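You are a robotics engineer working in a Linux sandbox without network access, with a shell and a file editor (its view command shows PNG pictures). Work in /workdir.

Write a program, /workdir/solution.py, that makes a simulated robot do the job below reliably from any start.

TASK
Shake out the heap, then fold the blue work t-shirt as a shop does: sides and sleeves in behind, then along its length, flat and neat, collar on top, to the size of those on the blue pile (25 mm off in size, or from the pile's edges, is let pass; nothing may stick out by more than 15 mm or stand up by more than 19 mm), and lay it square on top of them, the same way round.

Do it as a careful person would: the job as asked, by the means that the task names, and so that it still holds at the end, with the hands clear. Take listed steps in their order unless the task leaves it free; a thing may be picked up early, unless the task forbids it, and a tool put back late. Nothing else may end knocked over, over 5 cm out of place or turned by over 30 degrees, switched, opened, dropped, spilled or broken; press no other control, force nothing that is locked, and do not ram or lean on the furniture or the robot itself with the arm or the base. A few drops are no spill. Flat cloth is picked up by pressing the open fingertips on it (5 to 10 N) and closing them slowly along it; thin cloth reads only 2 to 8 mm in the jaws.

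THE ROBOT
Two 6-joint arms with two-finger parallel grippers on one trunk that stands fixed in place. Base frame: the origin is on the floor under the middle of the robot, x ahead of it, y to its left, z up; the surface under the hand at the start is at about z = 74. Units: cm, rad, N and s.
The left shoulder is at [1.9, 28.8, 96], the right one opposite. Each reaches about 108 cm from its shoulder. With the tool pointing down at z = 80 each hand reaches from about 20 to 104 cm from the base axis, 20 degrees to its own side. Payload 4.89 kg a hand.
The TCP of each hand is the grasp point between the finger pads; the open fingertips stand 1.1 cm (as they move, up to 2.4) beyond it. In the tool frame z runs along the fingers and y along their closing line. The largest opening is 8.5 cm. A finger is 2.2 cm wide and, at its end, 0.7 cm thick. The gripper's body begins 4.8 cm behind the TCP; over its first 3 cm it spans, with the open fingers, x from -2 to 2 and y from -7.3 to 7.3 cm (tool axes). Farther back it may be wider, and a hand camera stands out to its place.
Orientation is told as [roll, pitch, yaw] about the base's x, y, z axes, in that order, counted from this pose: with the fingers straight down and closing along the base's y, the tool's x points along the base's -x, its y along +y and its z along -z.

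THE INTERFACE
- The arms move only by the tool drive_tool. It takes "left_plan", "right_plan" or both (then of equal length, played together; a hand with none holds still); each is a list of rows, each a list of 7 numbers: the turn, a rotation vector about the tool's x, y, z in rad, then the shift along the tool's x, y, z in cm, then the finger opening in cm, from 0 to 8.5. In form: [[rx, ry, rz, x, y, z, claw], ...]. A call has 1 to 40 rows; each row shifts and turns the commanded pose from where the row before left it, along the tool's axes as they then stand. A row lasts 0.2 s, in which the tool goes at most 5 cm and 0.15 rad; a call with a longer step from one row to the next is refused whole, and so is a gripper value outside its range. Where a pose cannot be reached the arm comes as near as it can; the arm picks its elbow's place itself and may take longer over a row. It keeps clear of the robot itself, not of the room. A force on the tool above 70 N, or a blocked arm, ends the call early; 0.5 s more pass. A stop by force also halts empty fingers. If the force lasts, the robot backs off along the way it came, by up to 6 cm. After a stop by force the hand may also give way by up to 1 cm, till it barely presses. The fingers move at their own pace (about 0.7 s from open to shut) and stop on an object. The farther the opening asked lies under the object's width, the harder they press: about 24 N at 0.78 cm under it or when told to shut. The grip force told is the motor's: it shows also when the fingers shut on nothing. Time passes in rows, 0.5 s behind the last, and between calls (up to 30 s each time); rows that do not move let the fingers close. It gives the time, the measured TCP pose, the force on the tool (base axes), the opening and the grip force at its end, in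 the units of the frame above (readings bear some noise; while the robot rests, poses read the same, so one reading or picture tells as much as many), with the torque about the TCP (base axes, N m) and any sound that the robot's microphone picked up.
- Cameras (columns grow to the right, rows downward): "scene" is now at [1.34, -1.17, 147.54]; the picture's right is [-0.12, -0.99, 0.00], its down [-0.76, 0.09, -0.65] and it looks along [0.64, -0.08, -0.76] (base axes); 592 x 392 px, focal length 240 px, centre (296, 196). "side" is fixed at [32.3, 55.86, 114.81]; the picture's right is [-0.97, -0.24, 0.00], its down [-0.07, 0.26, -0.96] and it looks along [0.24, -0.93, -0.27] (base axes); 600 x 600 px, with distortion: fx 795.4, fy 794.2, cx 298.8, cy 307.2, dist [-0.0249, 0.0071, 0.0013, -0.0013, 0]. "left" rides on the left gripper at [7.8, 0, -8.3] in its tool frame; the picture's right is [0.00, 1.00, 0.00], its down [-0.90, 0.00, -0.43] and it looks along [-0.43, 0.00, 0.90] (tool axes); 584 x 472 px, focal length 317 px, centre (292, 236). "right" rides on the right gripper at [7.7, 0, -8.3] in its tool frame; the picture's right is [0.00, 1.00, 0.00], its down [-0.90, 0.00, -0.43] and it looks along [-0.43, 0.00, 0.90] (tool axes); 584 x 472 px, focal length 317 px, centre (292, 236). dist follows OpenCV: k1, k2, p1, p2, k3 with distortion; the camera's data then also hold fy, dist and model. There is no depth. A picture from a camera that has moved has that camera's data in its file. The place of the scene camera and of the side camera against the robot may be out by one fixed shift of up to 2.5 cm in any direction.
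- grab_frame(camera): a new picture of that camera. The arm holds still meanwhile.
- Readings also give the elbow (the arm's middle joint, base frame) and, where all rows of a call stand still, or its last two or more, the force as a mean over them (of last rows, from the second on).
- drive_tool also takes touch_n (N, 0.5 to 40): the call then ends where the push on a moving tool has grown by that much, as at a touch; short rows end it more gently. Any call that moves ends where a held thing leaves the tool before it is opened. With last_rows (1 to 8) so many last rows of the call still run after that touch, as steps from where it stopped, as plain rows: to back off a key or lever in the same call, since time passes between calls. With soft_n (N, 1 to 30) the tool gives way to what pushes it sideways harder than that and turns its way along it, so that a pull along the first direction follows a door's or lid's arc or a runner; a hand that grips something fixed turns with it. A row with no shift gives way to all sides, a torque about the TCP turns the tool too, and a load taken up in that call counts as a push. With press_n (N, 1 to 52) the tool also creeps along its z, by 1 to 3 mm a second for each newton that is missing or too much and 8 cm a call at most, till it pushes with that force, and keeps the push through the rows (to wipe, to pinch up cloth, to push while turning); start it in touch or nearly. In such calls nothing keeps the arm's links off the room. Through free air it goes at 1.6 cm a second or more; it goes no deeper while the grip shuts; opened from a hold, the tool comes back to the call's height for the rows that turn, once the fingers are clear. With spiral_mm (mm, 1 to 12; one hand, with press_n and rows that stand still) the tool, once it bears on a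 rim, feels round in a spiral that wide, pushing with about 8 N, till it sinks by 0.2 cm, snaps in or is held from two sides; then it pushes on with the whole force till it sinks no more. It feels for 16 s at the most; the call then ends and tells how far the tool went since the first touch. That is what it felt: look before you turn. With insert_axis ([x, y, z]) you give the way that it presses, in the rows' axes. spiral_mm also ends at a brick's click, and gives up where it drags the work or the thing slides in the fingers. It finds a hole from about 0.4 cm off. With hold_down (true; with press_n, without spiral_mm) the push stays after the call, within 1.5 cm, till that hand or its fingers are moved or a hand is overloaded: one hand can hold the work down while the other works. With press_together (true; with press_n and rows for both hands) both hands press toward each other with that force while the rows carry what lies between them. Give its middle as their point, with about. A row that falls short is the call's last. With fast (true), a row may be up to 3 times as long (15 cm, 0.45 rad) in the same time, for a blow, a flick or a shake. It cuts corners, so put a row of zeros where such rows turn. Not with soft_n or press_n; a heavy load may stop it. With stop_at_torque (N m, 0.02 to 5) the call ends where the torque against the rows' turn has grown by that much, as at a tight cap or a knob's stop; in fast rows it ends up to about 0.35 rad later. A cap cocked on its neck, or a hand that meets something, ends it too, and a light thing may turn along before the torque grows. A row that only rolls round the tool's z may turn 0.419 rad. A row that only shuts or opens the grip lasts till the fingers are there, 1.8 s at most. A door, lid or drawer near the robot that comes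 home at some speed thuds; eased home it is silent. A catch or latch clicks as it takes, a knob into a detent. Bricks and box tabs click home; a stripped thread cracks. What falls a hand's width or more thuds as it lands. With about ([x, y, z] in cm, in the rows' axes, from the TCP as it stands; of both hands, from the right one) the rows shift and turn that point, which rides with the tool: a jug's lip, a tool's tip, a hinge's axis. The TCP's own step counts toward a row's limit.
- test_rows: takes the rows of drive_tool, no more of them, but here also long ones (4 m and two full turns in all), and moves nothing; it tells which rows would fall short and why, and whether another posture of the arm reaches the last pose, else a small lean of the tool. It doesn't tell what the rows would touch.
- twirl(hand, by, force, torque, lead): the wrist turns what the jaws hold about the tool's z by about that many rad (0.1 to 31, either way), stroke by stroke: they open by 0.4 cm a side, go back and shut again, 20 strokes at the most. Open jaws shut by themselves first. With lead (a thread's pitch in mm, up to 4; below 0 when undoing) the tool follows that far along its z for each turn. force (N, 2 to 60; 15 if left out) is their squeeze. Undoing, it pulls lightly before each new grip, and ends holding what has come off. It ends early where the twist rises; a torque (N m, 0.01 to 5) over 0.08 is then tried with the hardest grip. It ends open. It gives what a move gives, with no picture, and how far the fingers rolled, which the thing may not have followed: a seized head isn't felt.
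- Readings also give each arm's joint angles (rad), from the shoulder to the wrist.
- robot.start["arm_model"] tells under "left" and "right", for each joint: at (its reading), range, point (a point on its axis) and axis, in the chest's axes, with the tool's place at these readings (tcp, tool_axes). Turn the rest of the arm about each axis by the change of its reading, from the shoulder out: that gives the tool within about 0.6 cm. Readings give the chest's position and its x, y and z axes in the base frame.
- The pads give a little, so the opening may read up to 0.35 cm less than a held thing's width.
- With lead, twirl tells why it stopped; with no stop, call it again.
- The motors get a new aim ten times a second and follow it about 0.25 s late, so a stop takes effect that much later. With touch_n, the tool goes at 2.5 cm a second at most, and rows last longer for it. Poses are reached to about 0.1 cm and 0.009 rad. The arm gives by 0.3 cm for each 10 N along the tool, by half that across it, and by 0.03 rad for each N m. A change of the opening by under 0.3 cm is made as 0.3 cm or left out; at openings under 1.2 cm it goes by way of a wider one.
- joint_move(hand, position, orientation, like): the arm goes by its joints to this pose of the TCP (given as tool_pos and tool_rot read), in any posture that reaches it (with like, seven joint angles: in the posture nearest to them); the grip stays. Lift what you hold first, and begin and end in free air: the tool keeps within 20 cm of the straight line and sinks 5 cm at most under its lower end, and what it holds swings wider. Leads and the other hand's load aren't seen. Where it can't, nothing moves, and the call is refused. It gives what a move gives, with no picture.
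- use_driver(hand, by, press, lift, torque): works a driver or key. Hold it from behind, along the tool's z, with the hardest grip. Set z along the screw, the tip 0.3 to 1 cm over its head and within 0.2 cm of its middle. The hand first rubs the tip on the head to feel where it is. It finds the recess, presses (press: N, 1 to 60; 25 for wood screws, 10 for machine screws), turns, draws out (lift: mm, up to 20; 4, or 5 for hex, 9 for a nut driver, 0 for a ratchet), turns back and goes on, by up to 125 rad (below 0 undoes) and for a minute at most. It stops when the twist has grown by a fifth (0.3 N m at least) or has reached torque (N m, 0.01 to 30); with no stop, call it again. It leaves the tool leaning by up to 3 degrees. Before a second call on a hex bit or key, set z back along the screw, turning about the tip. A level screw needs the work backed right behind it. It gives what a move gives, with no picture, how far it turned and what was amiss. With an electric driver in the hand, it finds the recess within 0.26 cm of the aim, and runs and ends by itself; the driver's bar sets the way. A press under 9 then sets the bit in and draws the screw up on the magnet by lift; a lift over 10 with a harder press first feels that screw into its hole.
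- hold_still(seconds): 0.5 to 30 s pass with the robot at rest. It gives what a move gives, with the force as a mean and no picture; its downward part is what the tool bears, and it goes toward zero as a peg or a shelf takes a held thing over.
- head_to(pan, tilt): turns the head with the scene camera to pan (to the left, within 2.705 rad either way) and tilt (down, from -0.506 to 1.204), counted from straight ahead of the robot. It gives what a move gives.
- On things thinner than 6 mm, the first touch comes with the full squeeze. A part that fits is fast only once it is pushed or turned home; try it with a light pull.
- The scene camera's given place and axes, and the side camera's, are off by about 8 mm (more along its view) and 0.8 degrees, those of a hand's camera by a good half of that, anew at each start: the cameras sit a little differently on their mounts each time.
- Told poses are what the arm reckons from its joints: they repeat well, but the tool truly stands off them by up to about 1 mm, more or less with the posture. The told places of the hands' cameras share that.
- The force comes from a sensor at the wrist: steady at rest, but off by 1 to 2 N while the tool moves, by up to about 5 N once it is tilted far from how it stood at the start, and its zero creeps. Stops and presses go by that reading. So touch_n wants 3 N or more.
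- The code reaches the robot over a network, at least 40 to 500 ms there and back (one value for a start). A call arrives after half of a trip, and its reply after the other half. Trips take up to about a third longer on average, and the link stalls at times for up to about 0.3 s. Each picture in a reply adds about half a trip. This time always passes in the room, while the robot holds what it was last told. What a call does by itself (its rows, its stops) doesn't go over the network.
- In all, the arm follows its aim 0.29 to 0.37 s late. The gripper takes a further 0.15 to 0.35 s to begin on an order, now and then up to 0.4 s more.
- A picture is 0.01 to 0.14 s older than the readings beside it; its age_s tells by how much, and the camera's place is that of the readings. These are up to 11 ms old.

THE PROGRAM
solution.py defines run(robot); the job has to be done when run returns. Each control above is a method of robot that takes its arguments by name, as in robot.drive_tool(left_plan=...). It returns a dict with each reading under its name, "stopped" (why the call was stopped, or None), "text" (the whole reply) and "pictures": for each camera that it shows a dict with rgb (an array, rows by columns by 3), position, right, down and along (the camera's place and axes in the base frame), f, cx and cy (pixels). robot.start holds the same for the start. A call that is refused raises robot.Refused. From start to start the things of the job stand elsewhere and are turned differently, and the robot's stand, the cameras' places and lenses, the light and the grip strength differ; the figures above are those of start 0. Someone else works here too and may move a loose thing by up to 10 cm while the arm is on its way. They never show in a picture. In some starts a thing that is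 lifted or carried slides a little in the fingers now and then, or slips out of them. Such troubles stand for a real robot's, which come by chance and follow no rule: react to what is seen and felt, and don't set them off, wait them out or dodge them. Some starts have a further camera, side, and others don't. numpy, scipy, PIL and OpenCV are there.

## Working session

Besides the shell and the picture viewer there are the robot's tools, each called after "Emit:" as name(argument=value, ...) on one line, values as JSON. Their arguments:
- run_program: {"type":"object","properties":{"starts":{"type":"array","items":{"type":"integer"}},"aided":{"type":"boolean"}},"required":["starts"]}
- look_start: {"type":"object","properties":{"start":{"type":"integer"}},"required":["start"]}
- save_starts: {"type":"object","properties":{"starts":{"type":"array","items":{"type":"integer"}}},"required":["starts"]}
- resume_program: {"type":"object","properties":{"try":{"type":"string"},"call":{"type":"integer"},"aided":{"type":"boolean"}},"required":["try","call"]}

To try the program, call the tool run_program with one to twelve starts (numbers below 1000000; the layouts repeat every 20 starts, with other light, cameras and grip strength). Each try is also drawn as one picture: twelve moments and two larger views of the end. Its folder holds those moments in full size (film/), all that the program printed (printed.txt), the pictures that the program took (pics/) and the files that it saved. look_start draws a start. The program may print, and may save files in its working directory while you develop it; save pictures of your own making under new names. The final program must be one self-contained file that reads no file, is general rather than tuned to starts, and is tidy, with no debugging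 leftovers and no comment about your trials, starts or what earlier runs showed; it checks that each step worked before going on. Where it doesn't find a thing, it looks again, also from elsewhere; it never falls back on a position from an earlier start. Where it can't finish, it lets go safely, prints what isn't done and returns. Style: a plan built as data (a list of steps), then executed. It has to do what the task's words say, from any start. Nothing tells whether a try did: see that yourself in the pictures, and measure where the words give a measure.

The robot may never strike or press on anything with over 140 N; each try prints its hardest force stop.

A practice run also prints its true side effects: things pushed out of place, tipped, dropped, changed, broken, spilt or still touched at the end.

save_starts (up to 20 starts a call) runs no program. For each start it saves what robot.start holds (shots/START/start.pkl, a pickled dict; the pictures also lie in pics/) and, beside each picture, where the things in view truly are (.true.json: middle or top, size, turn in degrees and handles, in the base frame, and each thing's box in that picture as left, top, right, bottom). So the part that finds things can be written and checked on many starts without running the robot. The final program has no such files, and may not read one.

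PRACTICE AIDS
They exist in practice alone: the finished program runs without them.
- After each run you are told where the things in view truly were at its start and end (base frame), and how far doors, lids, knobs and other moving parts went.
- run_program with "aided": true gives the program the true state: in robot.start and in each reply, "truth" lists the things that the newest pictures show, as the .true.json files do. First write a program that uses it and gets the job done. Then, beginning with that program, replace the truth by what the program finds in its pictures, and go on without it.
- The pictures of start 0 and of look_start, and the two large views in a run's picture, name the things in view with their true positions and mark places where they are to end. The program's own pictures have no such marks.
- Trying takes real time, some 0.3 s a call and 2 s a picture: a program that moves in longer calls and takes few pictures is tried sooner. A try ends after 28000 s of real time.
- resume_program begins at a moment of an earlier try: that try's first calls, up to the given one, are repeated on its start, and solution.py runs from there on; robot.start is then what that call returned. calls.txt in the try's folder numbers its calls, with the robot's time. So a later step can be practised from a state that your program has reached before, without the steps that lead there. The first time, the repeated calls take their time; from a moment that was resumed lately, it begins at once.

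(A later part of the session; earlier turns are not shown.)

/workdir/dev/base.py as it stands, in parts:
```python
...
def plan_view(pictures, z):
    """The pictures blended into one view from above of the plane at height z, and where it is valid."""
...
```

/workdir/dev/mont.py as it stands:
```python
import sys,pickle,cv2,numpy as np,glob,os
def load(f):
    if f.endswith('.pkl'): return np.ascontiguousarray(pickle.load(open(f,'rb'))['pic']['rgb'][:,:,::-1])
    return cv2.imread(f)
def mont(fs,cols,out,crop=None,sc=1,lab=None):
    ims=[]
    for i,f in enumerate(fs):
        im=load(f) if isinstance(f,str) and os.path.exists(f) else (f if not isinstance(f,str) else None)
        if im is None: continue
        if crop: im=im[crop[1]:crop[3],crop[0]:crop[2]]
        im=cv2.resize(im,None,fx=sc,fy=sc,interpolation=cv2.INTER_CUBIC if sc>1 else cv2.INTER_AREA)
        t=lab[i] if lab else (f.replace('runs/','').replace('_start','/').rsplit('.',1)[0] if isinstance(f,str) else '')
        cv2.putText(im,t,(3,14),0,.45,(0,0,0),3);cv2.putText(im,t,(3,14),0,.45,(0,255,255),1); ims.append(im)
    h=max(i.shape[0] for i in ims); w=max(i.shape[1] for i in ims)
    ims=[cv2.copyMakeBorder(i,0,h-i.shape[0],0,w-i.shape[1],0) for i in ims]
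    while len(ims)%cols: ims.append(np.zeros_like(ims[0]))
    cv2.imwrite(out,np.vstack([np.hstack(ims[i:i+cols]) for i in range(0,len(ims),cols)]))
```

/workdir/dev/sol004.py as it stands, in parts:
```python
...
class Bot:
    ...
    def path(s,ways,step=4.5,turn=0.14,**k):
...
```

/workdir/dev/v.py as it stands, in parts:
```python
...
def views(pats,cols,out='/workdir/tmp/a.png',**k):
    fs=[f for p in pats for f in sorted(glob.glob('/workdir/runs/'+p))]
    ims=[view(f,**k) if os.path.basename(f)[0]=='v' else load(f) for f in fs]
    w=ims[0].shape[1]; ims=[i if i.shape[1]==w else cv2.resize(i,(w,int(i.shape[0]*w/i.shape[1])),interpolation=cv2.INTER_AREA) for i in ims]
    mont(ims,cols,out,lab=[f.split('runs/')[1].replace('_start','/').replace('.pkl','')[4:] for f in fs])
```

View /workdir/tmp/a.png

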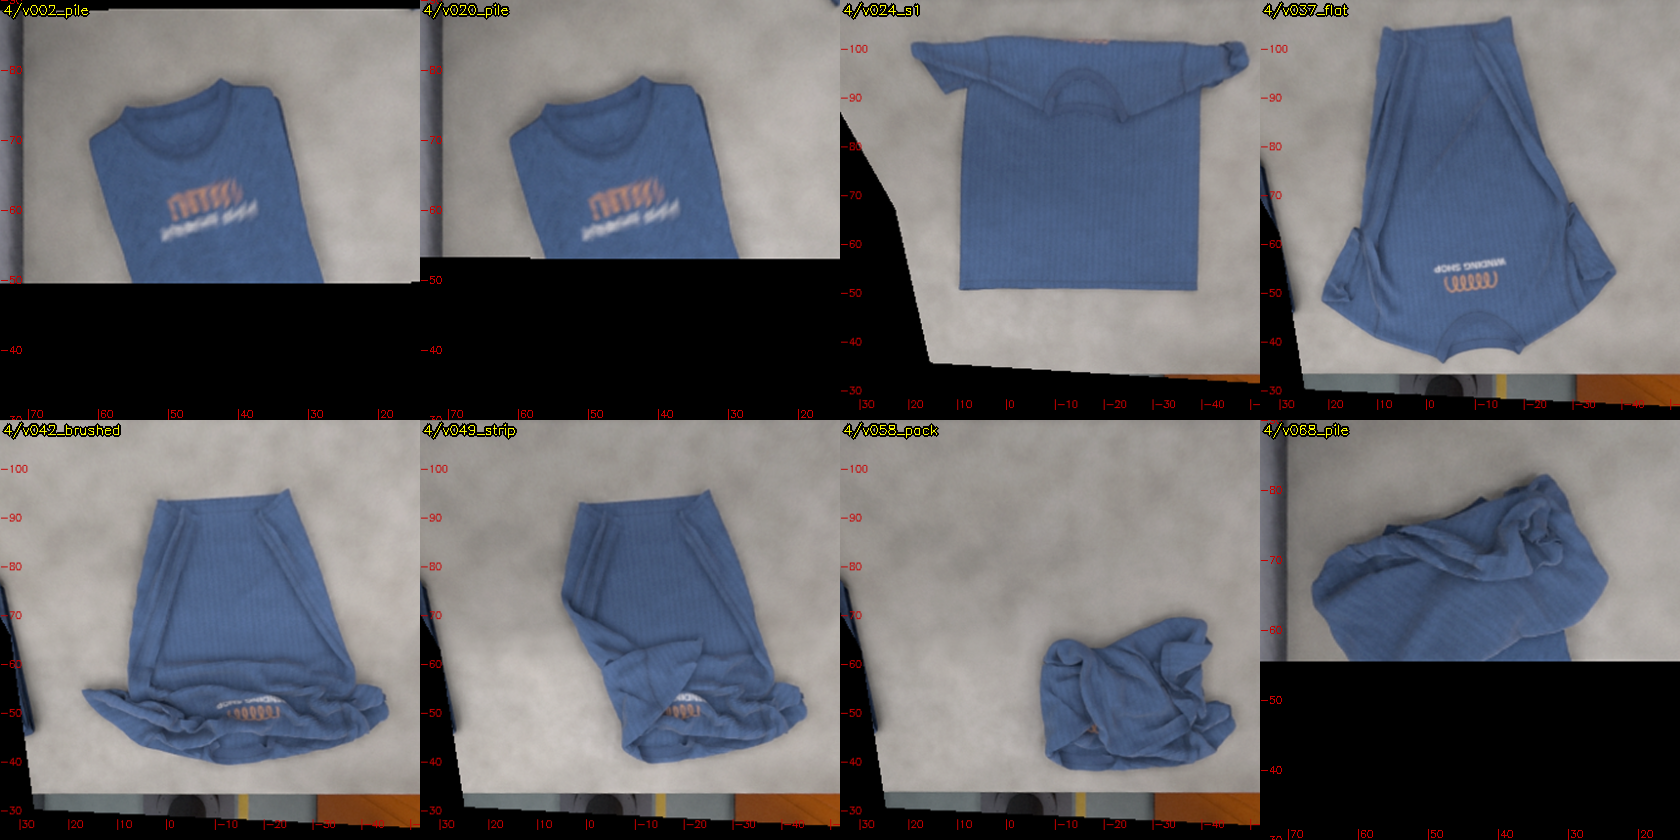

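```bash
cd /workdir && python -c "
import sys; sys.path.insert(0,'dev')
from v import *
views(['008*/v037*','008*/p030*','008*/p032*','008*/p027*'],2,sc=2.2)"; grep -A3 '^#38' runs/008_start4/texts.txt | cut -c1-900; grep -A22 '^#26' runs/008_start4/texts.txt | cut -c1-600
```

```text
#38 drive_tool t: 149.4
left_tool_pos: [52.97, 20.0, 76.92]
left_tool_rot: [0.009, -0.106, -1.447]
left_wrist_force: [5.0, -44.3, 0.2]
#26 drive_tool t: 120.7
left_tool_pos: [51.68, 7.72, 76.62]
left_tool_rot: [0.003, 0.005, 3.135]
left_wrist_force: [-0.9, -2.4, 8.9]
left_ft_torque: [-0.01, 0.09, -0.02]
left_grip_width: 0.28
left_gripper_force: 9.9
left_joint angles: [0.407, 0.548, 0.0, 1.958, 2.512, 1.571, -2.742]
left_elbow: [26.0, 32.59, 132.31]
right_tool_pos: [51.5, -37.62, 76.62]
right_tool_rot: [-0.002, 0.002, 2.746]
right_wrist_force: [-1.0, 1.0, 7.8]
right_ft_torque: [-0.03, -0.01, 0.01]
right_grip_width: 0.28
right_gripper_force: 7.6
right_joint angles: [-0.202, 0.375, 0.0, 2.286, 2.663, 1.569, -2.948]
right_elbow: [21.4, -44.42, 135.51]
left joints allow a turn about the tool's z of: [0.175, -5.76]
right joints allow a turn about the tool's z of: [5.934, 0.0]
chest position: [-0.05, -0.0, 96.01]
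chest axes: [[1.0, 0.0, 0.0003], [0.0, 1.0, 0.0], [-0.0003, 0.0, 1.0]]
head pan, tilt: [-0.052, 0.801]
#28 drive_tool t: 123.5
```

View /workdir/tmp/a.png

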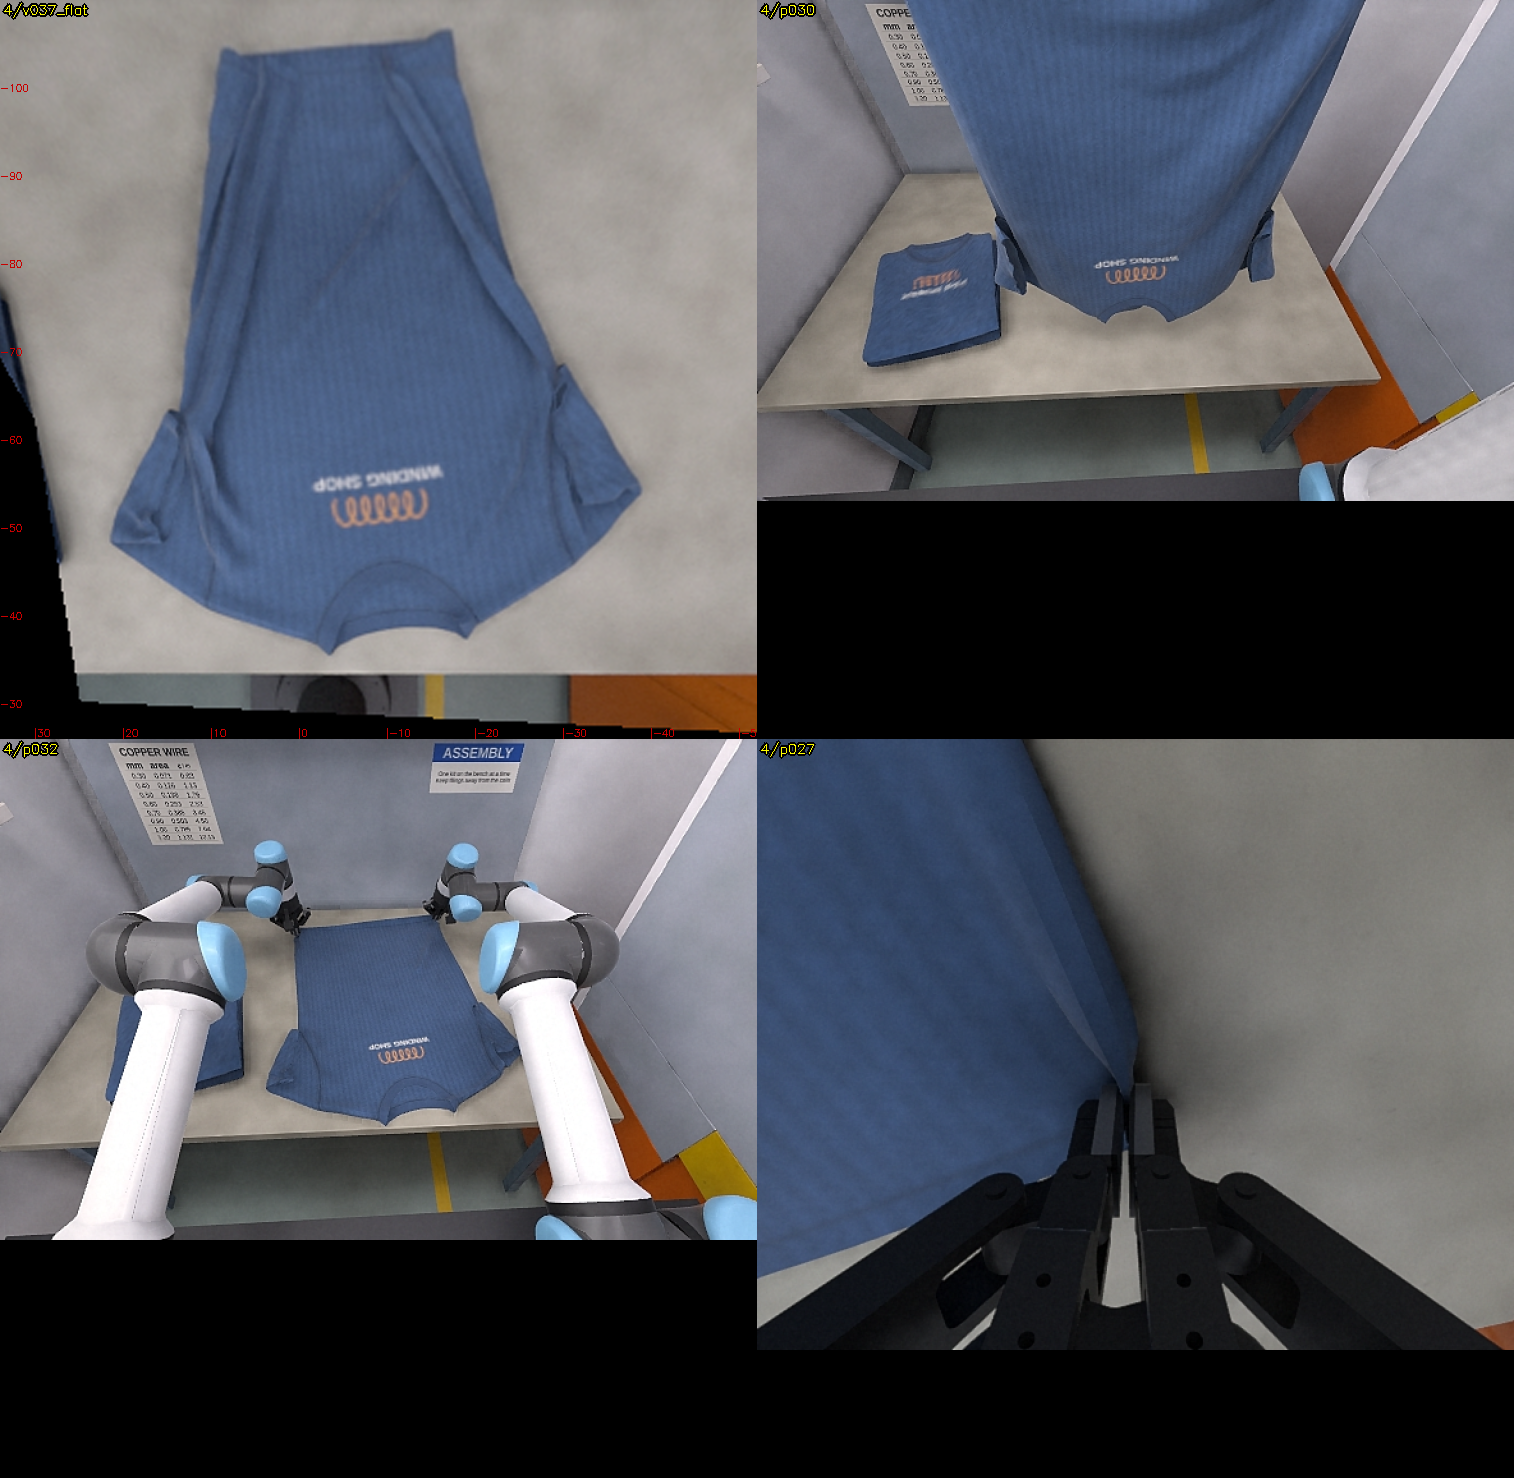

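```bash
cd /workdir && python -c "
import pickle,cv2,numpy as np
a=pickle.load(open('runs/008_start4/p035.pkl','rb'))['pic']['rgb'][:,:,::-1]
print(a.shape)
g=lambda i:(255*(i/255.)**.7).astype('u1')
b=pickle.load(open('runs/008_start4/p030.pkl','rb'))['pic']['rgb'][:,:,::-1]
L=cv2.resize(g(a[100:270,90:230]),None,fx=4,fy=4,interpolation=cv2.INTER_CUBIC)
R=cv2.resize(g(a[100:270,360:500]),None,fx=4,fy=4,interpolation=cv2.INTER_CUBIC)
H=cv2.resize(g(b[130:270,150:440]),(1120,540),interpolation=cv2.INTER_CUBIC)
cv2.imwrite('tmp/a.png',np.vstack([np.hstack([L,R]),H]))
"
```

```text
(472, 584, 3)
```

View /workdir/tmp/a.png

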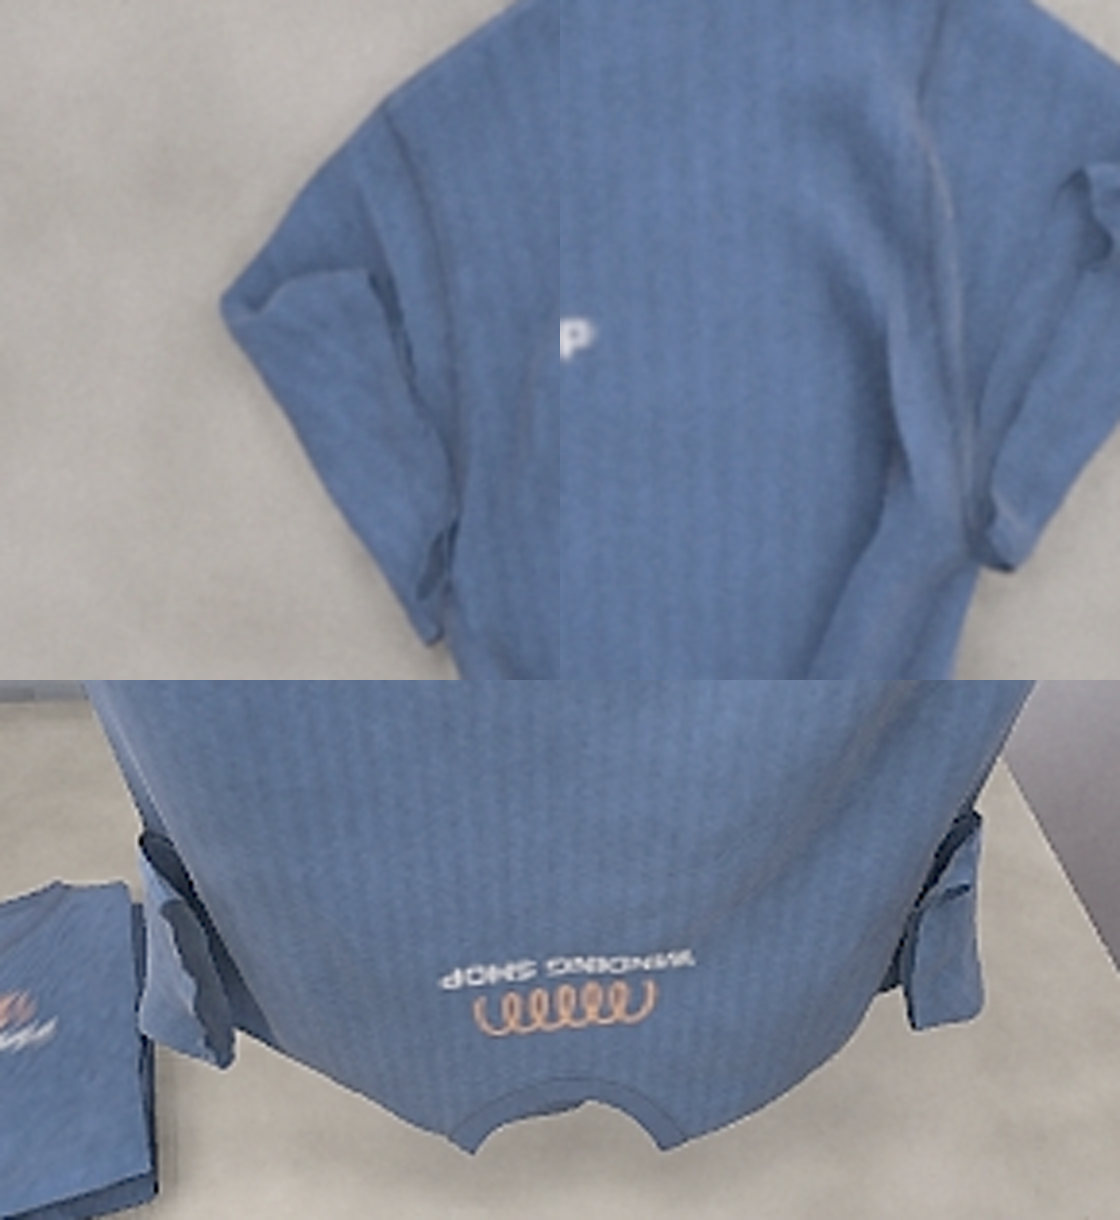

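```bash
cd /workdir && cat dev/expA.py; cat tmp/t4.py; cat dev/fit0.py; ls runs; ls runs/004_start4
```

```text
def park(h): return pose(h,[52,44*SG[h],108],0,4.5)
def tipz(w,lean=0): return TZ+(2.5-.75*(w/7)**2)*np.cos(lean)+1.1*np.sin(lean)
def pinch(b,tg,pre=()):
    """tg: hand->(xy,yaw,opening)"""
    up={};dn={}
    for h,(c,yaw,w) in tg.items():
        l=need_lean(h,[*c,77]); ax=np.array([np.cos(yaw),np.sin(yaw)])
        if np.linalg.norm(l)>.01:
            if abs(ax@unit(l))<.7:
                yaw=near_yaw(h,np.arctan2(l[1],l[0])); ax=np.array([np.cos(yaw),np.sin(yaw)])
            l=ax*(l@l)/(ax@l)
        t=np.linalg.norm(l); p=np.r_[np.array(c)-(unit(l)*2.4*np.sin(t) if t>.01 else 0),tipz(w,t)+.35]
        R=tool(yaw,l); up[h]=(p+[0,0,11],R,w); dn[h]=(p,R,w)
    b.fast([*pre,up,{h:(v[0]+[0,0,2],) for h,v in dn.items()},{**dn,'n':2}])
    b.path([{**{h:() for h in tg},'n':1},{**{h:(None,None,0) for h in tg},'n':5,'slow':True}],press_n=7)
    return {h:v[1] for h,v in tg.items()}
def trail(b,h,name):
    sg=SG[h]; o=OTHER[h]; y0=18 if h=='right' else -23; y1=-44 if h=='right' else 38
    p=b.pos(h); R=b.R(h); Rh=pose(h,[44,y0,158])[1]
    b.fast([{h:(p+[0,0,8],),o:(b.pos(o)+[0,0,8],None,4.5)},{h:pose(h,[48,(p[1]+y0)/2,122]),o:park(o)},{h:([44,y0,158],Rh)},
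        {h:([44,y0,144],)},{h:([44,y0,158],)},{h:(),'n':2},{h:pose(h,[52,(y0+y1)/2,132]),'step':9},{h:pose(h,[58,y1,102]),'step':7}])
    pic=b.pic('scene',name); m=shirt(pic); P=np.stack([GX[m],GY[m]],1); g=b.pos(h)[:2]
    d=-P[:,1]*sg; tip=P[d.argmax()]; c=P[np.linalg.norm(P-tip,axis=1)<4.5].mean(0); u=unit(tip-P[np.linalg.norm(P-tip,axis=1)<8].mean(0))
    log('tip',tip,c,u)
    pinch(b,{o:(c,near_yaw(o,np.arctan2(u[1],u[0])),6.5)})
    b.pic(o,name+'g')
def spread(b,d,name,hang,xend,cy=-12,ang=0,edge=True):
    def two(x,z,d,y=cy,a=0,claw=None,**k):
        return {**{h:pose(h,[x-SG[h]*d/2*np.sin(a),y+SG[h]*d/2*np.cos(a),z],a,claw) for h in H},**k}
    top=TZ+hang+6
    b.fast([{h:(b.pos(h)+[0,0,10],) for h in H},two(46,top,d-5,2)])
    o=b.path([{h:(b.pos(h)+[0,SG[h]*10,0],) for h in H}],touch_n=4,step=1)
    d=np.linalg.norm(b.pos('left')-b.pos('right'))-1.5; log('taut',d)
    b.pic('scene',name+'h0')
    b.fast([two(46,top,d,2),two(46,top-14,d,2),two(46,top,d,2),two(46,top-14,d,2),two(46,top,d,2),two(27,top,d,cy,step=8),{'n':2}])
    b.pic('scene',name+'h1')
    b.fast([two(27,top-20,d),two(45,96,d,step=8),two(xend-15,84,d,cy,ang*.7,step=8),two(xend,78,d,cy,ang,step=5),{**{h:(None,None,4.5) for h in H},'n':2},
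            two(xend,90,d,cy,ang,4.5),{h:park(h) for h in H}])
    return b.pic('scene',name)
def corner(m,p,r=4):
    P=np.stack([GX[m],GY[m]],1); q=P[np.linalg.norm(P-np.array(p[:2]),axis=1)<r]
    c=q.mean(0) if len(q) else np.array(p[:2]); c[0]=max(c[0],34); return c
def pair(b,pic,i,j):
    m=shirt(pic,ymax=30); c=sorted([corner(m,b.truth['own_corners'][k]) for k in (i,j)],key=lambda c:-c[1])
    e=c[0]-c[1]; a=np.arctan2(-e[0],e[1])
    pinch(b,{h:(c[k],near_yaw(h,a),4.5) for k,h in enumerate(H)})
    for h in H: b.pic(h,f'g{i}{h}')
def run(robot):
    b=Bot(robot)
    t=[x for x in robot.start['truth'] if x['name'].startswith('blue')][0]
    b.call('head_to',pan=-0.05,tilt=0.8)
    x,y,_=t['centre']; z=t['top_z']
    b.fast([dict(left=park('left'),right=([x,y,z+6],rot(),4)),dict(right=([x,y,z-2.5],),n=2),dict(right=([x,y,z-2.7],None,0),n=5)])
    trail(b,'right','t0')
    trail(b,'left','t1')
    pic=spread(b,min(72,np.linalg.norm(b.pos('left')-b.pos('right'))),'s0',52,88,cy=-13)
    pair(b,pic,2,3)
    pic=spread(b,60,'s1',64,96,cy=-12)
    pair(b,pic,0,1)
    pic=spread(b,38,'s2',72,98,cy=-10,ang=0)
    b.fast([dict(right=pose('right',[55,-12,130],0,8.5,(-.2,0)))])
    b.pic('right','flat')
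import sys,os; sys.path.insert(0,'/workdir/dev'); os.chdir('/workdir/tmp/m')
from lib1 import *
from mont import mont
ims=[];lab=[]
def ribs(im,m,per):
    g=np.log(im.astype('f').sum(2)+30); w=ndi.binary_erosion(m,iterations=2).astype('f')
    g=(g-cv2.GaussianBlur(g*w,(0,0),3)/(cv2.GaussianBlur(w,(0,0),3)+1e-3))*w
    g=np.clip(g,-.03,.03); I,J=np.indices(g.shape); E=[]; A=np.radians(np.arange(0,180,7.5))
    for a in A:
        ph=2*np.pi*(-I*np.sin(a)+J*np.cos(a))/(per*S)
        e=sum(cv2.GaussianBlur((g*f(ph)).astype('f'),(0,0),1.6*S)**2 for f in (np.cos,np.sin)); E.append(cv2.GaussianBlur(e,(0,0),1.*S))
    E=np.array(E); z=(E**2*np.exp(2j*A)[:,None,None]).sum(0)/((E**2).sum(0)+1e-30)
    return z
for s,n in [(0,'flat'),(3,'flat'),(4,'flat'),(6,'flat'),(1,'s0'),(3,'s0'),(4,'s0'),(6,'s0'),(7,'s0'),(9,'s0'),(11,'s0'),(13,'s0')]:
    d=pickle.load(open(f'/workdir/runs/004_start{s}/{n}.pkl','rb')); m=shirt(d['pic'],ymax=24); im=topview(d['pic'])
    if n=='flat':
        g=im[120:200,300:400].astype('f').sum(2).mean(0); g=(g-g.mean())*np.hanning(100); F=np.abs(np.fft.rfft(g,1000)); k=F[80:].argmax()+80; print(s,'period',1000/k/S,F[k]/25/im[120:200,300:400].astype('f').sum(2).mean())
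    z=ribs(im,m,1.45); o=np.ascontiguousarray(im[:,:,::-1])
    for i in range(0,m.shape[0],12):
        for j in range(0,m.shape[1],12):
            if m[i,j]:
                a=np.angle(z[i,j])/2; r=5; cv2.line(o,(int(j-r*np.sin(a)),int(i-r*np.cos(a))),(int(j+r*np.sin(a)),int(i+r*np.cos(a))),(0,255,255) if abs(z[i,j])>.8 else (0,0,255),1)
    ims.append(o[20:330,190:540]); lab.append(f'{s}{n}')
mont(ims,4,'/workdir/tmp/a.png',lab=lab)
import numpy as np, cv2, time
from scipy import optimize, ndimage as ndi
HALF=np.array([(0,2),(7.7,0),(21,6.8),(35,15.3),(28.8,28.4),(23.8,28),(23.8,69)])-[0,33]
OUTLINE=np.vstack([HALF,HALF[:0:-1]*[-1,1]])
def turn2(a): return np.array([[np.cos(a),-np.sin(a)],[np.sin(a),np.cos(a)]])
def clip(P,n,c):
    d=P@n-c; out=[]
    for i in range(len(P)):
        if (d[i-1]<0)!=(d[i]<0): out.append(P[i-1]+(P[i]-P[i-1])*d[i-1]/(d[i-1]-d[i]))
        if d[i]<0: out.append(P[i])
    return np.array(out).reshape(-1,2)
def folded(P,a,c):
    n=np.array([np.cos(a),np.sin(a)]); return P-2*np.maximum(P@n-c,0)[:,None]*n
def layers(a,c):
    n=np.array([np.cos(a),np.sin(a)])
    return [L for L in (clip(OUTLINE,n,c),folded(clip(OUTLINE,-n,-c),a,c)) if len(L)>2]
def draw(polys,shape,k):
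    im=np.zeros(shape,'u1')
    for P in polys: cv2.fillPoly(im,[np.round(P[:,::-1]*k*16).astype('i4')],1,shift=4)
    return im
def fit(mask,S):
    """mask indexed [i,j]; coordinates in cm along i,j"""
    def score(polys,m,k):
        im=draw(polys,m.shape,k); both=cv2.countNonZero(im&m)
        return both/(cv2.countNonZero(im)+cv2.countNonZero(m)-both)
    m1=np.ascontiguousarray(ndi.binary_dilation(mask,iterations=int(S/2))[::int(S),::int(S)]).astype('u1'); m2=np.ascontiguousarray(ndi.binary_dilation(mask)[::int(S/2),::int(S/2)]).astype('u1')
    mid=np.argwhere(m1).mean(0); res=[]
    for a in np.radians(np.arange(0,360,12)):
        for c in (0,4,8,13,19,26,50):
            if c==50 and a: continue
            L=layers(a,c); cen=np.argwhere(draw([P+60 for P in L],(120,120),1)).mean(0)-60
            best=max((score([(P-cen)@turn2(t).T+mid for P in L],m1,1),t) for t in np.radians(np.arange(0,360,10)))
            res.append((best[0],[*(mid-turn2(best[1])@cen),best[1],a,c]))
    res.sort(key=lambda r:-r[0]); out=[]
    for s,p in res[:14]:
        f=lambda p:-score([P@turn2(p[2]).T+p[:2] for P in layers(p[3],p[4])],m2,2)
        r=optimize.minimize(f,p,method='Nelder-Mead',options=dict(initial_simplex=np.vstack([p,p+np.diag([2,2,.1,.12,2.5])]),maxfev=260,xatol=.05,fatol=.001))
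        out.append((-r.fun,r.x))
    return sorted(out,key=lambda r:-r[0])
002_start0
003_start0
003_start1
003_start11
003_start13
003_start15
003_start2
003_start3
003_start4
003_start5
003_start6
003_start7
003_start9
004_start0
004_start1
004_start11
004_start13
004_start15
004_start2
004_start3
004_start4
004_start5
004_start6
004_start7
004_start9
005_start0
006_start6
007_start4
008_start4
calls.txt
film
film.png
flat.pkl
g0left.pkl
g0right.pkl
g2left.pkl
g2right.pkl
log.txt
pics
printed.txt
s0.pkl
s0h0.pkl
s0h1.pkl
s1.pkl
s1h0.pkl
s1h1.pkl
s2.pkl
s2h0.pkl
s2h1.pkl
solution.py
t0.pkl
t0g.pkl
t1.pkl
t1g.pkl
```

```bash
cd /workdir && cat dev/mock.py dev/kmock.py; cat runs/004_start4/log.txt | cut -c1-230
```

```text
import sys,os; sys.path.insert(0,'/workdir/dev')
from kmock import *
import cv2
CORNER=np.array([16.,-64.])
HALF=np.array([(2,0),(0,7.7),(6.8,21),(15.3,35),(28.4,28.8),(28,23.8),(69,23.8)]); OUT=np.vstack([HALF,HALF[:0:-1]*[1,-1]])
def R2(a): return np.array([[np.cos(a),-np.sin(a)],[np.sin(a),np.cos(a)]])
def texture(polys,pile):
    im=np.full((392,568,3),(60,70,70),'u1'); im[(32-16)*4:(109-16)*4,10*4:135*4]=(165,160,142)
    c,a=pile; box=np.array([(-18.6,-14.3),(18.6,-14.3),(18.6,14.3),(-18.6,14.3)])@R2(a).T+c
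    for P in [box]+polys: cv2.fillPoly(im,[((P-CORNER)[:,::-1]*4).astype('i4')],(62,90,130))
    cv2.circle(im,(int((c[1]+64)*4),int((c[0]+2-16)*4)),12,(220,140,90),-1)
    return im
def camera(s,cam):
    if cam=='scene': return dict(s.start['pictures']['scene'])
    x,Q,_,_=ARM[cam].fk(s.q[cam]); return dict(position=x+Q@[7.8,0,-8.3],right=Q@[0,1,0],down=Q@[-.903,0,-.429],along=Q@[-.429,0,.903],f=317,cx=292,cy=236,rgb=np.zeros((472,584,3),'u1'))
def render(p,tex,z=74.5,err=None):
    nominal=p
    if err: p=err(p)
    v,u=np.indices(p['rgb'].shape[:2]); d=((u-p['cx'])[..., None]*p['right']+(v-p['cy'])[..., None]*p['down'])/p['f']+p['along']
    t=(z-p['position'][2])/np.minimum(d[...,2],-1e-3); X=(p['position'][:2]+t[...,None]*d[...,:2]-CORNER)*4
    return {**nominal,'rgb':cv2.remap(tex,X[...,1].astype('f'),X[...,0].astype('f'),cv2.INTER_LINEAR)}
def pile_of(n):
    import json,glob
    fs=sorted(glob.glob(f'/workdir/shots/{n}/pics/*.true.json'))
    ts=[x for f in fs for x in json.load(open(f))['things']]
    for f in glob.glob(f'/workdir/runs/00[34]_start{n}/t0.pkl'): ts+=pickle.load(open(f,'rb'))['truth']
    t=max([x for x in ts if x['name'].startswith('folded')],key=lambda x:x['centre'][2])
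    return np.array(t['centre'][:2]),np.radians(t['yaw']+90)
import sys,os; sys.path.insert(0,'/workdir/dev')
from kin import *
import kin,pickle
def segd(a,b,c,d):
    t=np.linspace(0,1,9)[:,None]; return np.linalg.norm((a+t*(b-a))[:,None]-(c+t*(d-c))[None],axis=2).min()
def caps(h,q):
    x,Q,P,A=ARM[h].fk(q); o=A[1]*(1 if h=='left' else -1)
    return [(P[1],P[2]-o*13.2,6),(P[2],P[3],5),(P[3]+o*3,P[4],4.5),(P[4],P[5],4.5),(P[5],x-Q[:,2]*9,4.5),(x-Q[:,2]*8,x,3),(x+Q@[7.8,0,-8.3],x+Q@[7.8,0,-8.3],2.5)],P
class KMock:
    class Refused(Exception): pass
    def __init__(s,n,pics):
        s.start=pickle.load(open(f'/workdir/shots/{n}/start.pkl','rb')); s.t=0; s.pics=pics; s.n=0
        s.start['truth']=__import__('json').load(open(f'/workdir/shots/{n}/pics/000_scene.true.json'))['things']
        s.q={h:np.array(s.start[h+'_joint angles'])[[0,1,3,4,5,6]] for h in ARM}; s.w={h:8.5 for h in ARM}
    def rep(s,**k):
        s.n+=1; o=dict(t=round(s.t,1),stopped=None,text='',pictures={})
        for h in ARM:
            x,Q,_,_=ARM[h].fk(s.q[h]); o[h+'_tool_pos']=x.round(2).tolist(); o[h+'_tool_rot']=Rot.from_matrix(Q@R0.T).as_euler('xyz').tolist(); o[h+'_grip_width']=max(s.w[h],.35); o[h+'_wrist_force']=[0,0,0]
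        return {**o,**k}
    def head_to(s,**k): s.t+=1.2; return s.rep()
    def hold_still(s,seconds): s.t+=seconds; return s.rep()
    def grab_frame(s,camera):
        d=s.pics(camera,s); return s.rep(pictures={camera:d['pic']},truth=d['truth'])
    def drive_tool(s,fast=False,**k):
        pl={h:k[h+'_plan'] for h in ARM if h+'_plan' in k}; cur={h:ARM[h].fk(s.q[h])[:2] for h in pl}; N=len(list(pl.values())[0]); assert N<=40; msgs={}
        for i in range(N):
            for h in pl:
                r=np.array(pl[h][i]); assert np.linalg.norm(r[:3])<=.15*(3 if fast else 1)+1e-6 and np.linalg.norm(r[3:6])<=5*(3 if fast else 1)+1e-6 and 0<=r[6]<=8.5,r
                x,Q=cur[h]; cur[h]=(x+Q@r[3:6],Q@Rot.from_rotvec(r[:3]).as_matrix()); s.w[h]=r[6]
                q,e=ARM[h].ik(*cur[h],s.q[h]); dq=np.abs(q-s.q[h]).max(); s.q[h]=q
                if e>.4: msgs[h+' short']=(i,round(e,1),cur[h][0].round())
                if dq>.7: msgs[h+' jointstep']=(i,round(dq,2))
                if abs(np.sin(q[4]))<.2: msgs[h+' singular']=(i,)
            C={h:caps(h,s.q[h]) for h in ARM}
            if C['right'][1][3][1]<-52.5: msgs['right wall']=(i,C['right'][1][3].round())
            if C['left'][1][3][1]>61: msgs['left wall']=(i,C['left'][1][3].round())
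            for h in ARM:
                for a,b_,r in C[h][0]:
                    for p in (a,b_):
                        if p[0]+r>83 and p[2]+r>131: msgs[h+' shelf']=(i,p.round())
            g=min((segd(a,b_,c,d)-r-r2,ia,ib) for ia,(a,b_,r) in enumerate(C['left'][0]) for ib,(c,d,r2) in enumerate(C['right'][0]))
            if g[0]<2: msgs['arms']=(i,np.round(g,1))
        s.t+=N*.2+.7
        if msgs: print('call',s.n+1,msgs)
        return s.rep()
#1 head_ t=1.2 dt=1.2 rows=0 real=1 | l [54.9, 11.2, 111.4] w=8.53 F=[-0.2, -0.1, 0.1] | r [55.2, -33.8, 106.1] w=8.53 F=[0.2, -0.2, -0.1] 
#2 drive t=4.5 dt=3.3 rows=10 real=39 | l [52.0, 44.0, 107.9] w=4.53 F=[0.0, -0.4, -0.3] | r [59.4, -6.6, 85.4] w=0.25 F=[-0.2, -0.2, 0.3] 
#3 drive t=10.7 dt=6.2 rows=26 real=128 | l [52.0, 44.0, 108.0] w=4.53 F=[-0.2, -0.3, 0.0] | r [58.1, -44.1, 101.9] w=0.2 F=[-1.2, -1.0, -0.4] 
#4 grab_ t=10.7 dt=0.0 rows=0 real=5 | l [52.0, 44.0, 108.0] w=4.53 F=[-0.2, -0.3, 0.0] | r [58.1, -44.1, 101.9] w=0.2 F=[-1.2, -1.0, -0.4] 
   TRUTH t0 {'top_z': 100.5, 'own_corners': [[57.6, -15.4, 75.1], [57.5, -9.7, 74.2], [53.9, -21.4, 78.1], [59.8, -49.4, 82.8]], 'lies_open': 0.21, 'neck': [54.1, -39.9, 81.5]}
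tip [57.75 -8.75] [ 56.66638225 -11.01706485] [0.34124431 0.93997464]
#5 drive t=13.5 dt=2.8 rows=8 real=36 | l [56.7, -11.0, 76.3] w=6.53 F=[0.0, 0.2, 0.5] | r [58.2, -44.0, 101.9] w=0.2 F=[-0.8, -1.2, -0.7] 
#6 drive t=17.8 dt=4.3 rows=6 real=62 | l [56.7, -11.1, 76.6] w=0.4 F=[-0.8, 0.7, 6.8] | r [58.1, -44.1, 101.9] w=0.2 F=[-0.5, -1.1, -0.9] 
#7 grab_ t=17.8 dt=0.0 rows=0 real=4 | l [56.7, -11.1, 76.6] w=0.4 F=[-0.8, 0.7, 6.8] | r [58.1, -44.1, 101.9] w=0.2 F=[-0.5, -1.1, -0.9] 
   TRUTH t0g {'top_z': 100.5, 'own_corners': [[57.1, -15.3, 75.9], [57.4, -9.5, 74.1], [54.1, -21.5, 78.3], [60.4, -49.3, 82.8]], 'lies_open': 0.2, 'neck': [54.1, -39.9, 81.5]}
#8 drive t=24.5 dt=6.7 rows=27 real=143 | l [57.8, 38.1, 101.6] w=0.35 F=[0.2, -0.1, 0.0] | r [52.0, -44.0, 108.0] w=4.53 F=[-1.0, -1.1, -0.3] 
#9 grab_ t=24.5 dt=0.0 rows=0 real=6 | l [57.8, 38.1, 101.6] w=0.35 F=[0.2, -0.1, 0.0] | r [52.0, -44.0, 108.0] w=4.53 F=[-1.0, -1.1, -0.3] 
   TRUTH t1 {'top_z': 101.6, 'own_corners': [[40.8, 13.3, 75.8], [59.4, 38.0, 98.9], [47.3, 2.0, 74.7], [32.3, -12.9, 68.2]], 'lies_open': 0.32, 'neck': [60.0, -9.4, 76.0]}
tip [ 42.5  -14.25] [ 42.43931535 -12.2723029 ] [ 0.0497787  -0.99876027]
#10 drive t=27.4 dt=2.9 rows=8 real=34 | l [57.8, 38.1, 101.6] w=0.35 F=[-0.2, -0.3, -0.2] | r [42.6, -12.2, 76.3] w=6.53 F=[0.0, 0.2, 0.2] 
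#11 drive t=36.2 dt=8.8 rows=6 real=191 | l [57.8, 38.1, 101.6] w=0.35 F=[-0.4, -0.3, -0.1] | r [42.7, -12.1, 76.7] w=0.53 F=[0.8, 1.0, 6.5] 
#12 grab_ t=36.2 dt=0.0 rows=0 real=6 | l [57.8, 38.1, 101.6] w=0.35 F=[-0.4, -0.3, -0.1] | r [42.7, -12.1, 76.7] w=0.53 F=[0.8, 1.0, 6.5] 
   TRUTH t1g {'top_z': 101.6, 'own_corners': [[40.8, 13.2, 75.7], [59.4, 38.0, 98.9], [47.0, 1.9, 74.7], [32.4, -14.7, 71.3]], 'lies_open': 0.32, 'neck': [58.3, -10.4, 76.2]}
#13 drive t=38.6 dt=2.4 rows=6 real=61 | l [46.2, 28.4, 132.0] w=0.35 F=[-0.1, -0.3, -0.9] | r [46.1, -24.4, 131.5] w=0.47 F=[-0.5, 0.5, -1.3] 
#14 drive t=43.5 dt=4.9 rows=10 real=95 | l [46.1, 37.7, 132.0] w=0.4 F=[0.8, -3.0, -0.3] | r [46.1, -33.7, 131.6] w=0.47 F=[-0.3, 3.4, -0.7] stopped in row 10 (right hand): the force on the tool changed by as much as was asked; t
taut 69.96094107972552
#15 grab_ t=43.5 dt=0.0 rows=0 real=5 | l [46.1, 37.7, 132.0] w=0.4 F=[0.8, -3.0, -0.3] | r [46.1, -33.7, 131.6] w=0.47 F=[-0.3, 3.4, -0.7] 
   TRUTH s0h0 {'top_z': 132.0, 'own_corners': [[50.0, 5.0, 106.1], [47.7, 37.6, 129.3], [47.4, 5.3, 92.5], [40.5, -30.5, 117.4]], 'lies_open': 0.17, 'neck': [44.6, -27.3, 112.2]}
#16 drive t=47.7 dt=4.2 rows=15 real=69 | l [27.0, 22.0, 132.0] w=0.4 F=[0.6, -2.8, -0.6] | r [27.0, -47.9, 132.0] w=0.47 F=[-1.2, 1.3, -1.5] 
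#17 grab_ t=47.7 dt=0.0 rows=0 real=3 | l [27.0, 22.0, 132.0] w=0.4 F=[0.6, -2.8, -0.6] | r [27.0, -47.9, 132.0] w=0.47 F=[-1.2, 1.3, -1.5] 
   TRUTH s0h1 {'top_z': 132.0, 'own_corners': [[30.3, -10.7, 105.9], [28.6, 22.0, 129.3], [32.0, -10.6, 92.8], [21.6, -47.2, 117.5]], 'lies_open': 0.18, 'neck': [25.6, -42.7, 112.6]}
#18 drive t=54.7 dt=7.0 rows=21 real=111 | l [52.2, 44.0, 108.1] w=4.53 F=[-0.4, 0.1, -0.4] | r [52.0, -44.2, 108.0] w=4.47 F=[-0.7, -1.2, -0.5] 
#19 grab_ t=54.7 dt=0.0 rows=0 real=2 | l [52.2, 44.0, 108.1] w=4.53 F=[-0.4, 0.1, -0.4] | r [52.0, -44.2, 108.0] w=4.47 F=[-0.7, -1.2, -0.5] 
   TRUTH s0 {'top_z': 78.2, 'own_corners': [[68.5, -12.1, 74.2], [86.3, 21.5, 74.2], [52.9, -11.6, 74.4], [75.9, -49.8, 75.2]], 'lies_open': 0.47, 'neck': [72.9, -44.1, 74.2]}
#20 drive t=58.5 dt=3.8 rows=8 real=21 | l [55.2, -11.3, 76.7] w=4.53 F=[0.4, -0.1, 0.0] | r [77.5, -46.8, 76.9] w=4.47 F=[-1.7, -1.7, 0.4] 
#21 drive t=62.1 dt=3.6 rows=6 real=60 | l [55.3, -11.4, 76.6] w=0.33 F=[1.0, 0.6, 5.5] | r [77.6, -46.8, 77.0] w=0.4 F=[-0.9, -1.7, 7.2] 
#22 grab_ t=62.1 dt=0.0 rows=0 real=5 | l [55.3, -11.4, 76.6] w=0.33 F=[1.0, 0.6, 5.5] | r [77.6, -46.8, 77.0] w=0.4 F=[-0.9, -1.7, 7.2] 
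   TRUTH g2left {'top_z': 78.4, 'own_corners': [[68.4, -12.0, 74.2], [86.3, 21.5, 74.2], [53.9, -12.1, 75.6], [77.1, -50.1, 74.8]], 'lies_open': 0.44, 'neck': [74.4, -44.1, 74.2]}
#23 grab_ t=62.1 dt=0.0 rows=0 real=6 | l [55.3, -11.4, 76.6] w=0.33 F=[1.0, 0.6, 5.5] | r [77.6, -46.8, 77.0] w=0.4 F=[-0.9, -1.7, 7.2] 
   TRUTH g2right {'top_z': 78.4, 'own_corners': [[68.4, -12.0, 74.2], [86.3, 21.5, 74.2], [53.9, -12.1, 75.6], [77.1, -50.1, 74.8]], 'lies_open': 0.44, 'neck': [74.4, -44.1, 74.2]}
#24 drive t=65.0 dt=2.9 rows=7 real=56 | l [46.4, 29.5, 143.6] w=0.33 F=[-0.1, -0.5, -0.8] | r [46.2, -26.2, 143.8] w=0.35 F=[0.0, 0.4, -1.2] 
#25 drive t=68.8 dt=3.8 rows=10 real=56 | l [46.3, 36.2, 143.6] w=0.33 F=[0.0, -3.7, -0.9] | r [46.1, -32.8, 143.8] w=0.4 F=[0.3, 3.7, -1.2] stopped in row 8 (left hand): the force on the tool changed by as much as was asked; the 
taut 67.5505923218621
#26 grab_ t=68.8 dt=0.0 rows=0 real=4 | l [46.3, 36.2, 143.6] w=0.33 F=[0.0, -3.7, -0.9] | r [46.1, -32.8, 143.8] w=0.4 F=[0.3, 3.7, -1.2] 
   TRUTH s1h0 {'top_z': 143.1, 'own_corners': [[48.7, -22.1, 92.5], [47.8, 24.0, 90.9], [44.7, 36.3, 142.7], [44.5, -32.4, 140.4]], 'lies_open': 0.13, 'neck': [43.9, 0.6, 129.8]}
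#27 drive t=72.7 dt=3.9 rows=14 real=53 | l [27.0, 21.8, 144.0] w=0.33 F=[0.0, -3.2, -0.7] | r [26.8, -45.6, 144.0] w=0.35 F=[-1.1, 2.4, -0.7] 
#28 grab_ t=72.7 dt=0.0 rows=0 real=4 | l [27.0, 21.8, 144.0] w=0.33 F=[0.0, -3.2, -0.7] | r [26.8, -45.6, 144.0] w=0.35 F=[-1.1, 2.4, -0.7] 
   TRUTH s1h1 {'top_z': 143.3, 'own_corners': [[31.2, -36.2, 92.4], [25.6, 9.9, 91.2], [25.5, 21.9, 143.1], [25.3, -46.4, 140.7]], 'lies_open': 0.13, 'neck': [25.1, -13.6, 129.7]}
#29 drive t=80.7 dt=8.0 rows=24 real=104 | l [52.2, 44.1, 107.9] w=4.53 F=[-0.1, -0.4, 0.1] | r [52.3, -44.1, 108.2] w=4.47 F=[-1.1, -1.1, -0.1] 
#30 grab_ t=80.7 dt=0.0 rows=0 real=2 | l [52.2, 44.1, 107.9] w=4.53 F=[-0.1, -0.4, 0.1] | r [52.3, -44.1, 108.2] w=4.47 F=[-1.1, -1.1, -0.1] 
   TRUTH s1 {'top_z': 77.1, 'own_corners': [[50.3, -39.2, 74.3], [50.5, 9.5, 75.0], [96.9, 18.1, 76.0], [95.3, -46.6, 75.7]], 'lies_open': 0.73, 'neck': [86.4, -16.3, 74.6]}
#31 drive t=84.3 dt=3.6 rows=7 real=24 | l [52.9, 8.1, 76.6] w=4.53 F=[0.1, -0.2, 0.2] | r [52.2, -37.0, 76.5] w=4.47 F=[0.2, 0.6, 0.6] 
#32 drive t=92.2 dt=7.9 rows=6 real=146 | l [52.9, 8.0, 76.6] w=0.35 F=[-0.5, -2.2, 7.1] | r [52.3, -36.9, 76.6] w=0.8 F=[-0.8, 3.1, 7.8] 
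#33 grab_ t=92.2 dt=0.0 rows=0 real=6 | l [52.9, 8.0, 76.6] w=0.35 F=[-0.5, -2.2, 7.1] | r [52.3, -36.9, 76.6] w=0.8 F=[-0.8, 3.1, 7.8] 
   TRUTH g0left {'top_z': 77.1, 'own_corners': [[50.4, -37.2, 74.4], [51.2, 8.1, 76.1], [96.9, 18.2, 76.0], [94.7, -46.5, 75.7]], 'lies_open': 0.73, 'neck': [86.4, -16.2, 74.6]}
#34 grab_ t=92.2 dt=0.0 rows=0 real=6 | l [52.9, 8.0, 76.6] w=0.35 F=[-0.5, -2.2, 7.1] | r [52.3, -36.9, 76.6] w=0.8 F=[-0.8, 3.1, 7.8] 
   TRUTH g0right {'top_z': 77.1, 'own_corners': [[50.4, -37.2, 74.4], [51.2, 8.1, 76.1], [96.9, 18.2, 76.0], [94.7, -46.5, 75.7]], 'lies_open': 0.73, 'neck': [86.4, -16.2, 74.6]}
#35 drive t=95.3 dt=3.1 rows=7 real=54 | l [45.9, 18.2, 151.7] w=0.33 F=[1.0, -0.3, -0.4] | r [46.2, -14.1, 151.6] w=0.33 F=[0.7, 1.5, -0.5] 
#36 drive t=99.6 dt=4.3 rows=10 real=55 | l [45.9, 25.4, 151.8] w=0.33 F=[0.6, -3.0, -0.5] | r [46.2, -21.5, 151.6] w=0.33 F=[0.2, 4.7, -0.5] stopped in row 9 (right hand): the force on the tool changed by as much as was asked; th
taut 45.40180806749352
#37 grab_ t=99.6 dt=0.0 rows=0 real=4 | l [45.9, 25.4, 151.8] w=0.33 F=[0.6, -3.0, -0.5] | r [46.2, -21.5, 151.6] w=0.33 F=[0.2, 4.7, -0.5] 
   TRUTH s2h0 {'top_z': 151.7, 'own_corners': [[45.2, -21.0, 148.9], [44.6, 25.3, 150.7], [49.2, 30.2, 99.2], [46.7, -20.7, 96.1]], 'lies_open': 0.12, 'neck': [49.8, 3.4, 87.7]}
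#38 drive t=103.5 dt=3.9 rows=14 real=49 | l [27.0, 12.8, 151.9] w=0.33 F=[0.2, -1.9, -0.6] | r [27.0, -32.7, 152.0] w=0.33 F=[0.3, 2.8, -0.5] 
#39 grab_ t=103.5 dt=0.0 rows=0 real=3 | l [27.0, 12.8, 151.9] w=0.33 F=[0.2, -1.9, -0.6] | r [27.0, -32.7, 152.0] w=0.33 F=[0.3, 2.8, -0.5] 
   TRUTH s2h1 {'top_z': 152.1, 'own_corners': [[25.4, -32.6, 149.7], [25.6, 12.7, 151.1], [29.1, 17.6, 97.9], [23.2, -34.1, 96.1]], 'lies_open': 0.11, 'neck': [25.5, -9.2, 87.0]}
#40 drive t=111.3 dt=7.8 rows=25 real=82 | l [52.2, 44.1, 108.2] w=4.53 F=[0.3, -0.5, -0.1] | r [52.1, -44.2, 108.1] w=4.47 F=[-0.8, -0.9, -0.5] 
#41 grab_ t=111.3 dt=0.0 rows=0 real=2 | l [52.2, 44.1, 108.2] w=4.53 F=[0.3, -0.5, -0.1] | r [52.1, -44.2, 108.1] w=4.47 F=[-0.8, -0.9, -0.5] 
   TRUTH s2 {'top_z': 76.5, 'own_corners': [[96.6, -34.2, 75.5], [96.6, 13.4, 75.7], [51.9, 24.2, 74.6], [48.2, -35.6, 75.5]], 'lies_open': 0.9, 'neck': [39.0, -9.5, 74.2]}
#42 drive t=113.3 dt=2.0 rows=4 real=2 | l [52.3, 44.2, 108.1] w=4.53 F=[0.0, -0.5, -0.1] | r [55.0, -12.0, 129.9] w=8.47 F=[0.1, 0.7, 0.2] 
#43 grab_ t=113.3 dt=0.0 rows=0 real=1 | l [52.3, 44.2, 108.1] w=4.53 F=[0.0, -0.5, -0.1] | r [55.0, -12.0, 129.9] w=8.47 F=[0.1, 0.7, 0.2] 
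   TRUTH flat {'top_z': 76.5, 'own_corners': [[96.6, -34.2, 75.5], [96.6, 13.4, 75.7], [51.9, 24.2, 74.6], [48.2, -35.6, 75.5]], 'lies_open': 0.9, 'neck': [39.0, -9.5, 74.2]}
```

```bash
cd /workdir && cat > tmp/t6.py <<'EOF'
import sys,pickle,glob; sys.path.insert(0,'dev')
exec(open('dev/base.py').read())
from mont import mont
ims=[];lab=[]
for name in sys.argv[1:]:
  for s in (0,1,2,3,4,5,6,7,9,11,13,15):
    try: d=pickle.load(open(f'runs/004_start{s}/{name}.pkl','rb'))
    except: continue
    v,ok=plan_view([d['pic']],74.5); im=np.ascontiguousarray((255*(v[:,:,::-1]/255)**.8).astype('u1'))
    t=[x for x in d['truth'] if x['name'].startswith('blue')][0]
    for k,c in enumerate(t['own_corners']+[t['neck']]):
        cv2.circle(im,(int((c[1]+64)*4),int((c[0]-16)*4)),5,[(0,0,255),(0,0,255),(0,255,0),(0,255,0),(255,255,255)][k],2)
    ims.append(np.ascontiguousarray(im[40:380,20:420][::-1,::-1])); lab.append(f'{s} {name}')
mont(ims,4,'tmp/a.png',lab=lab)
EOF
python tmp/t6.py s0
```

```text
(no output)
```

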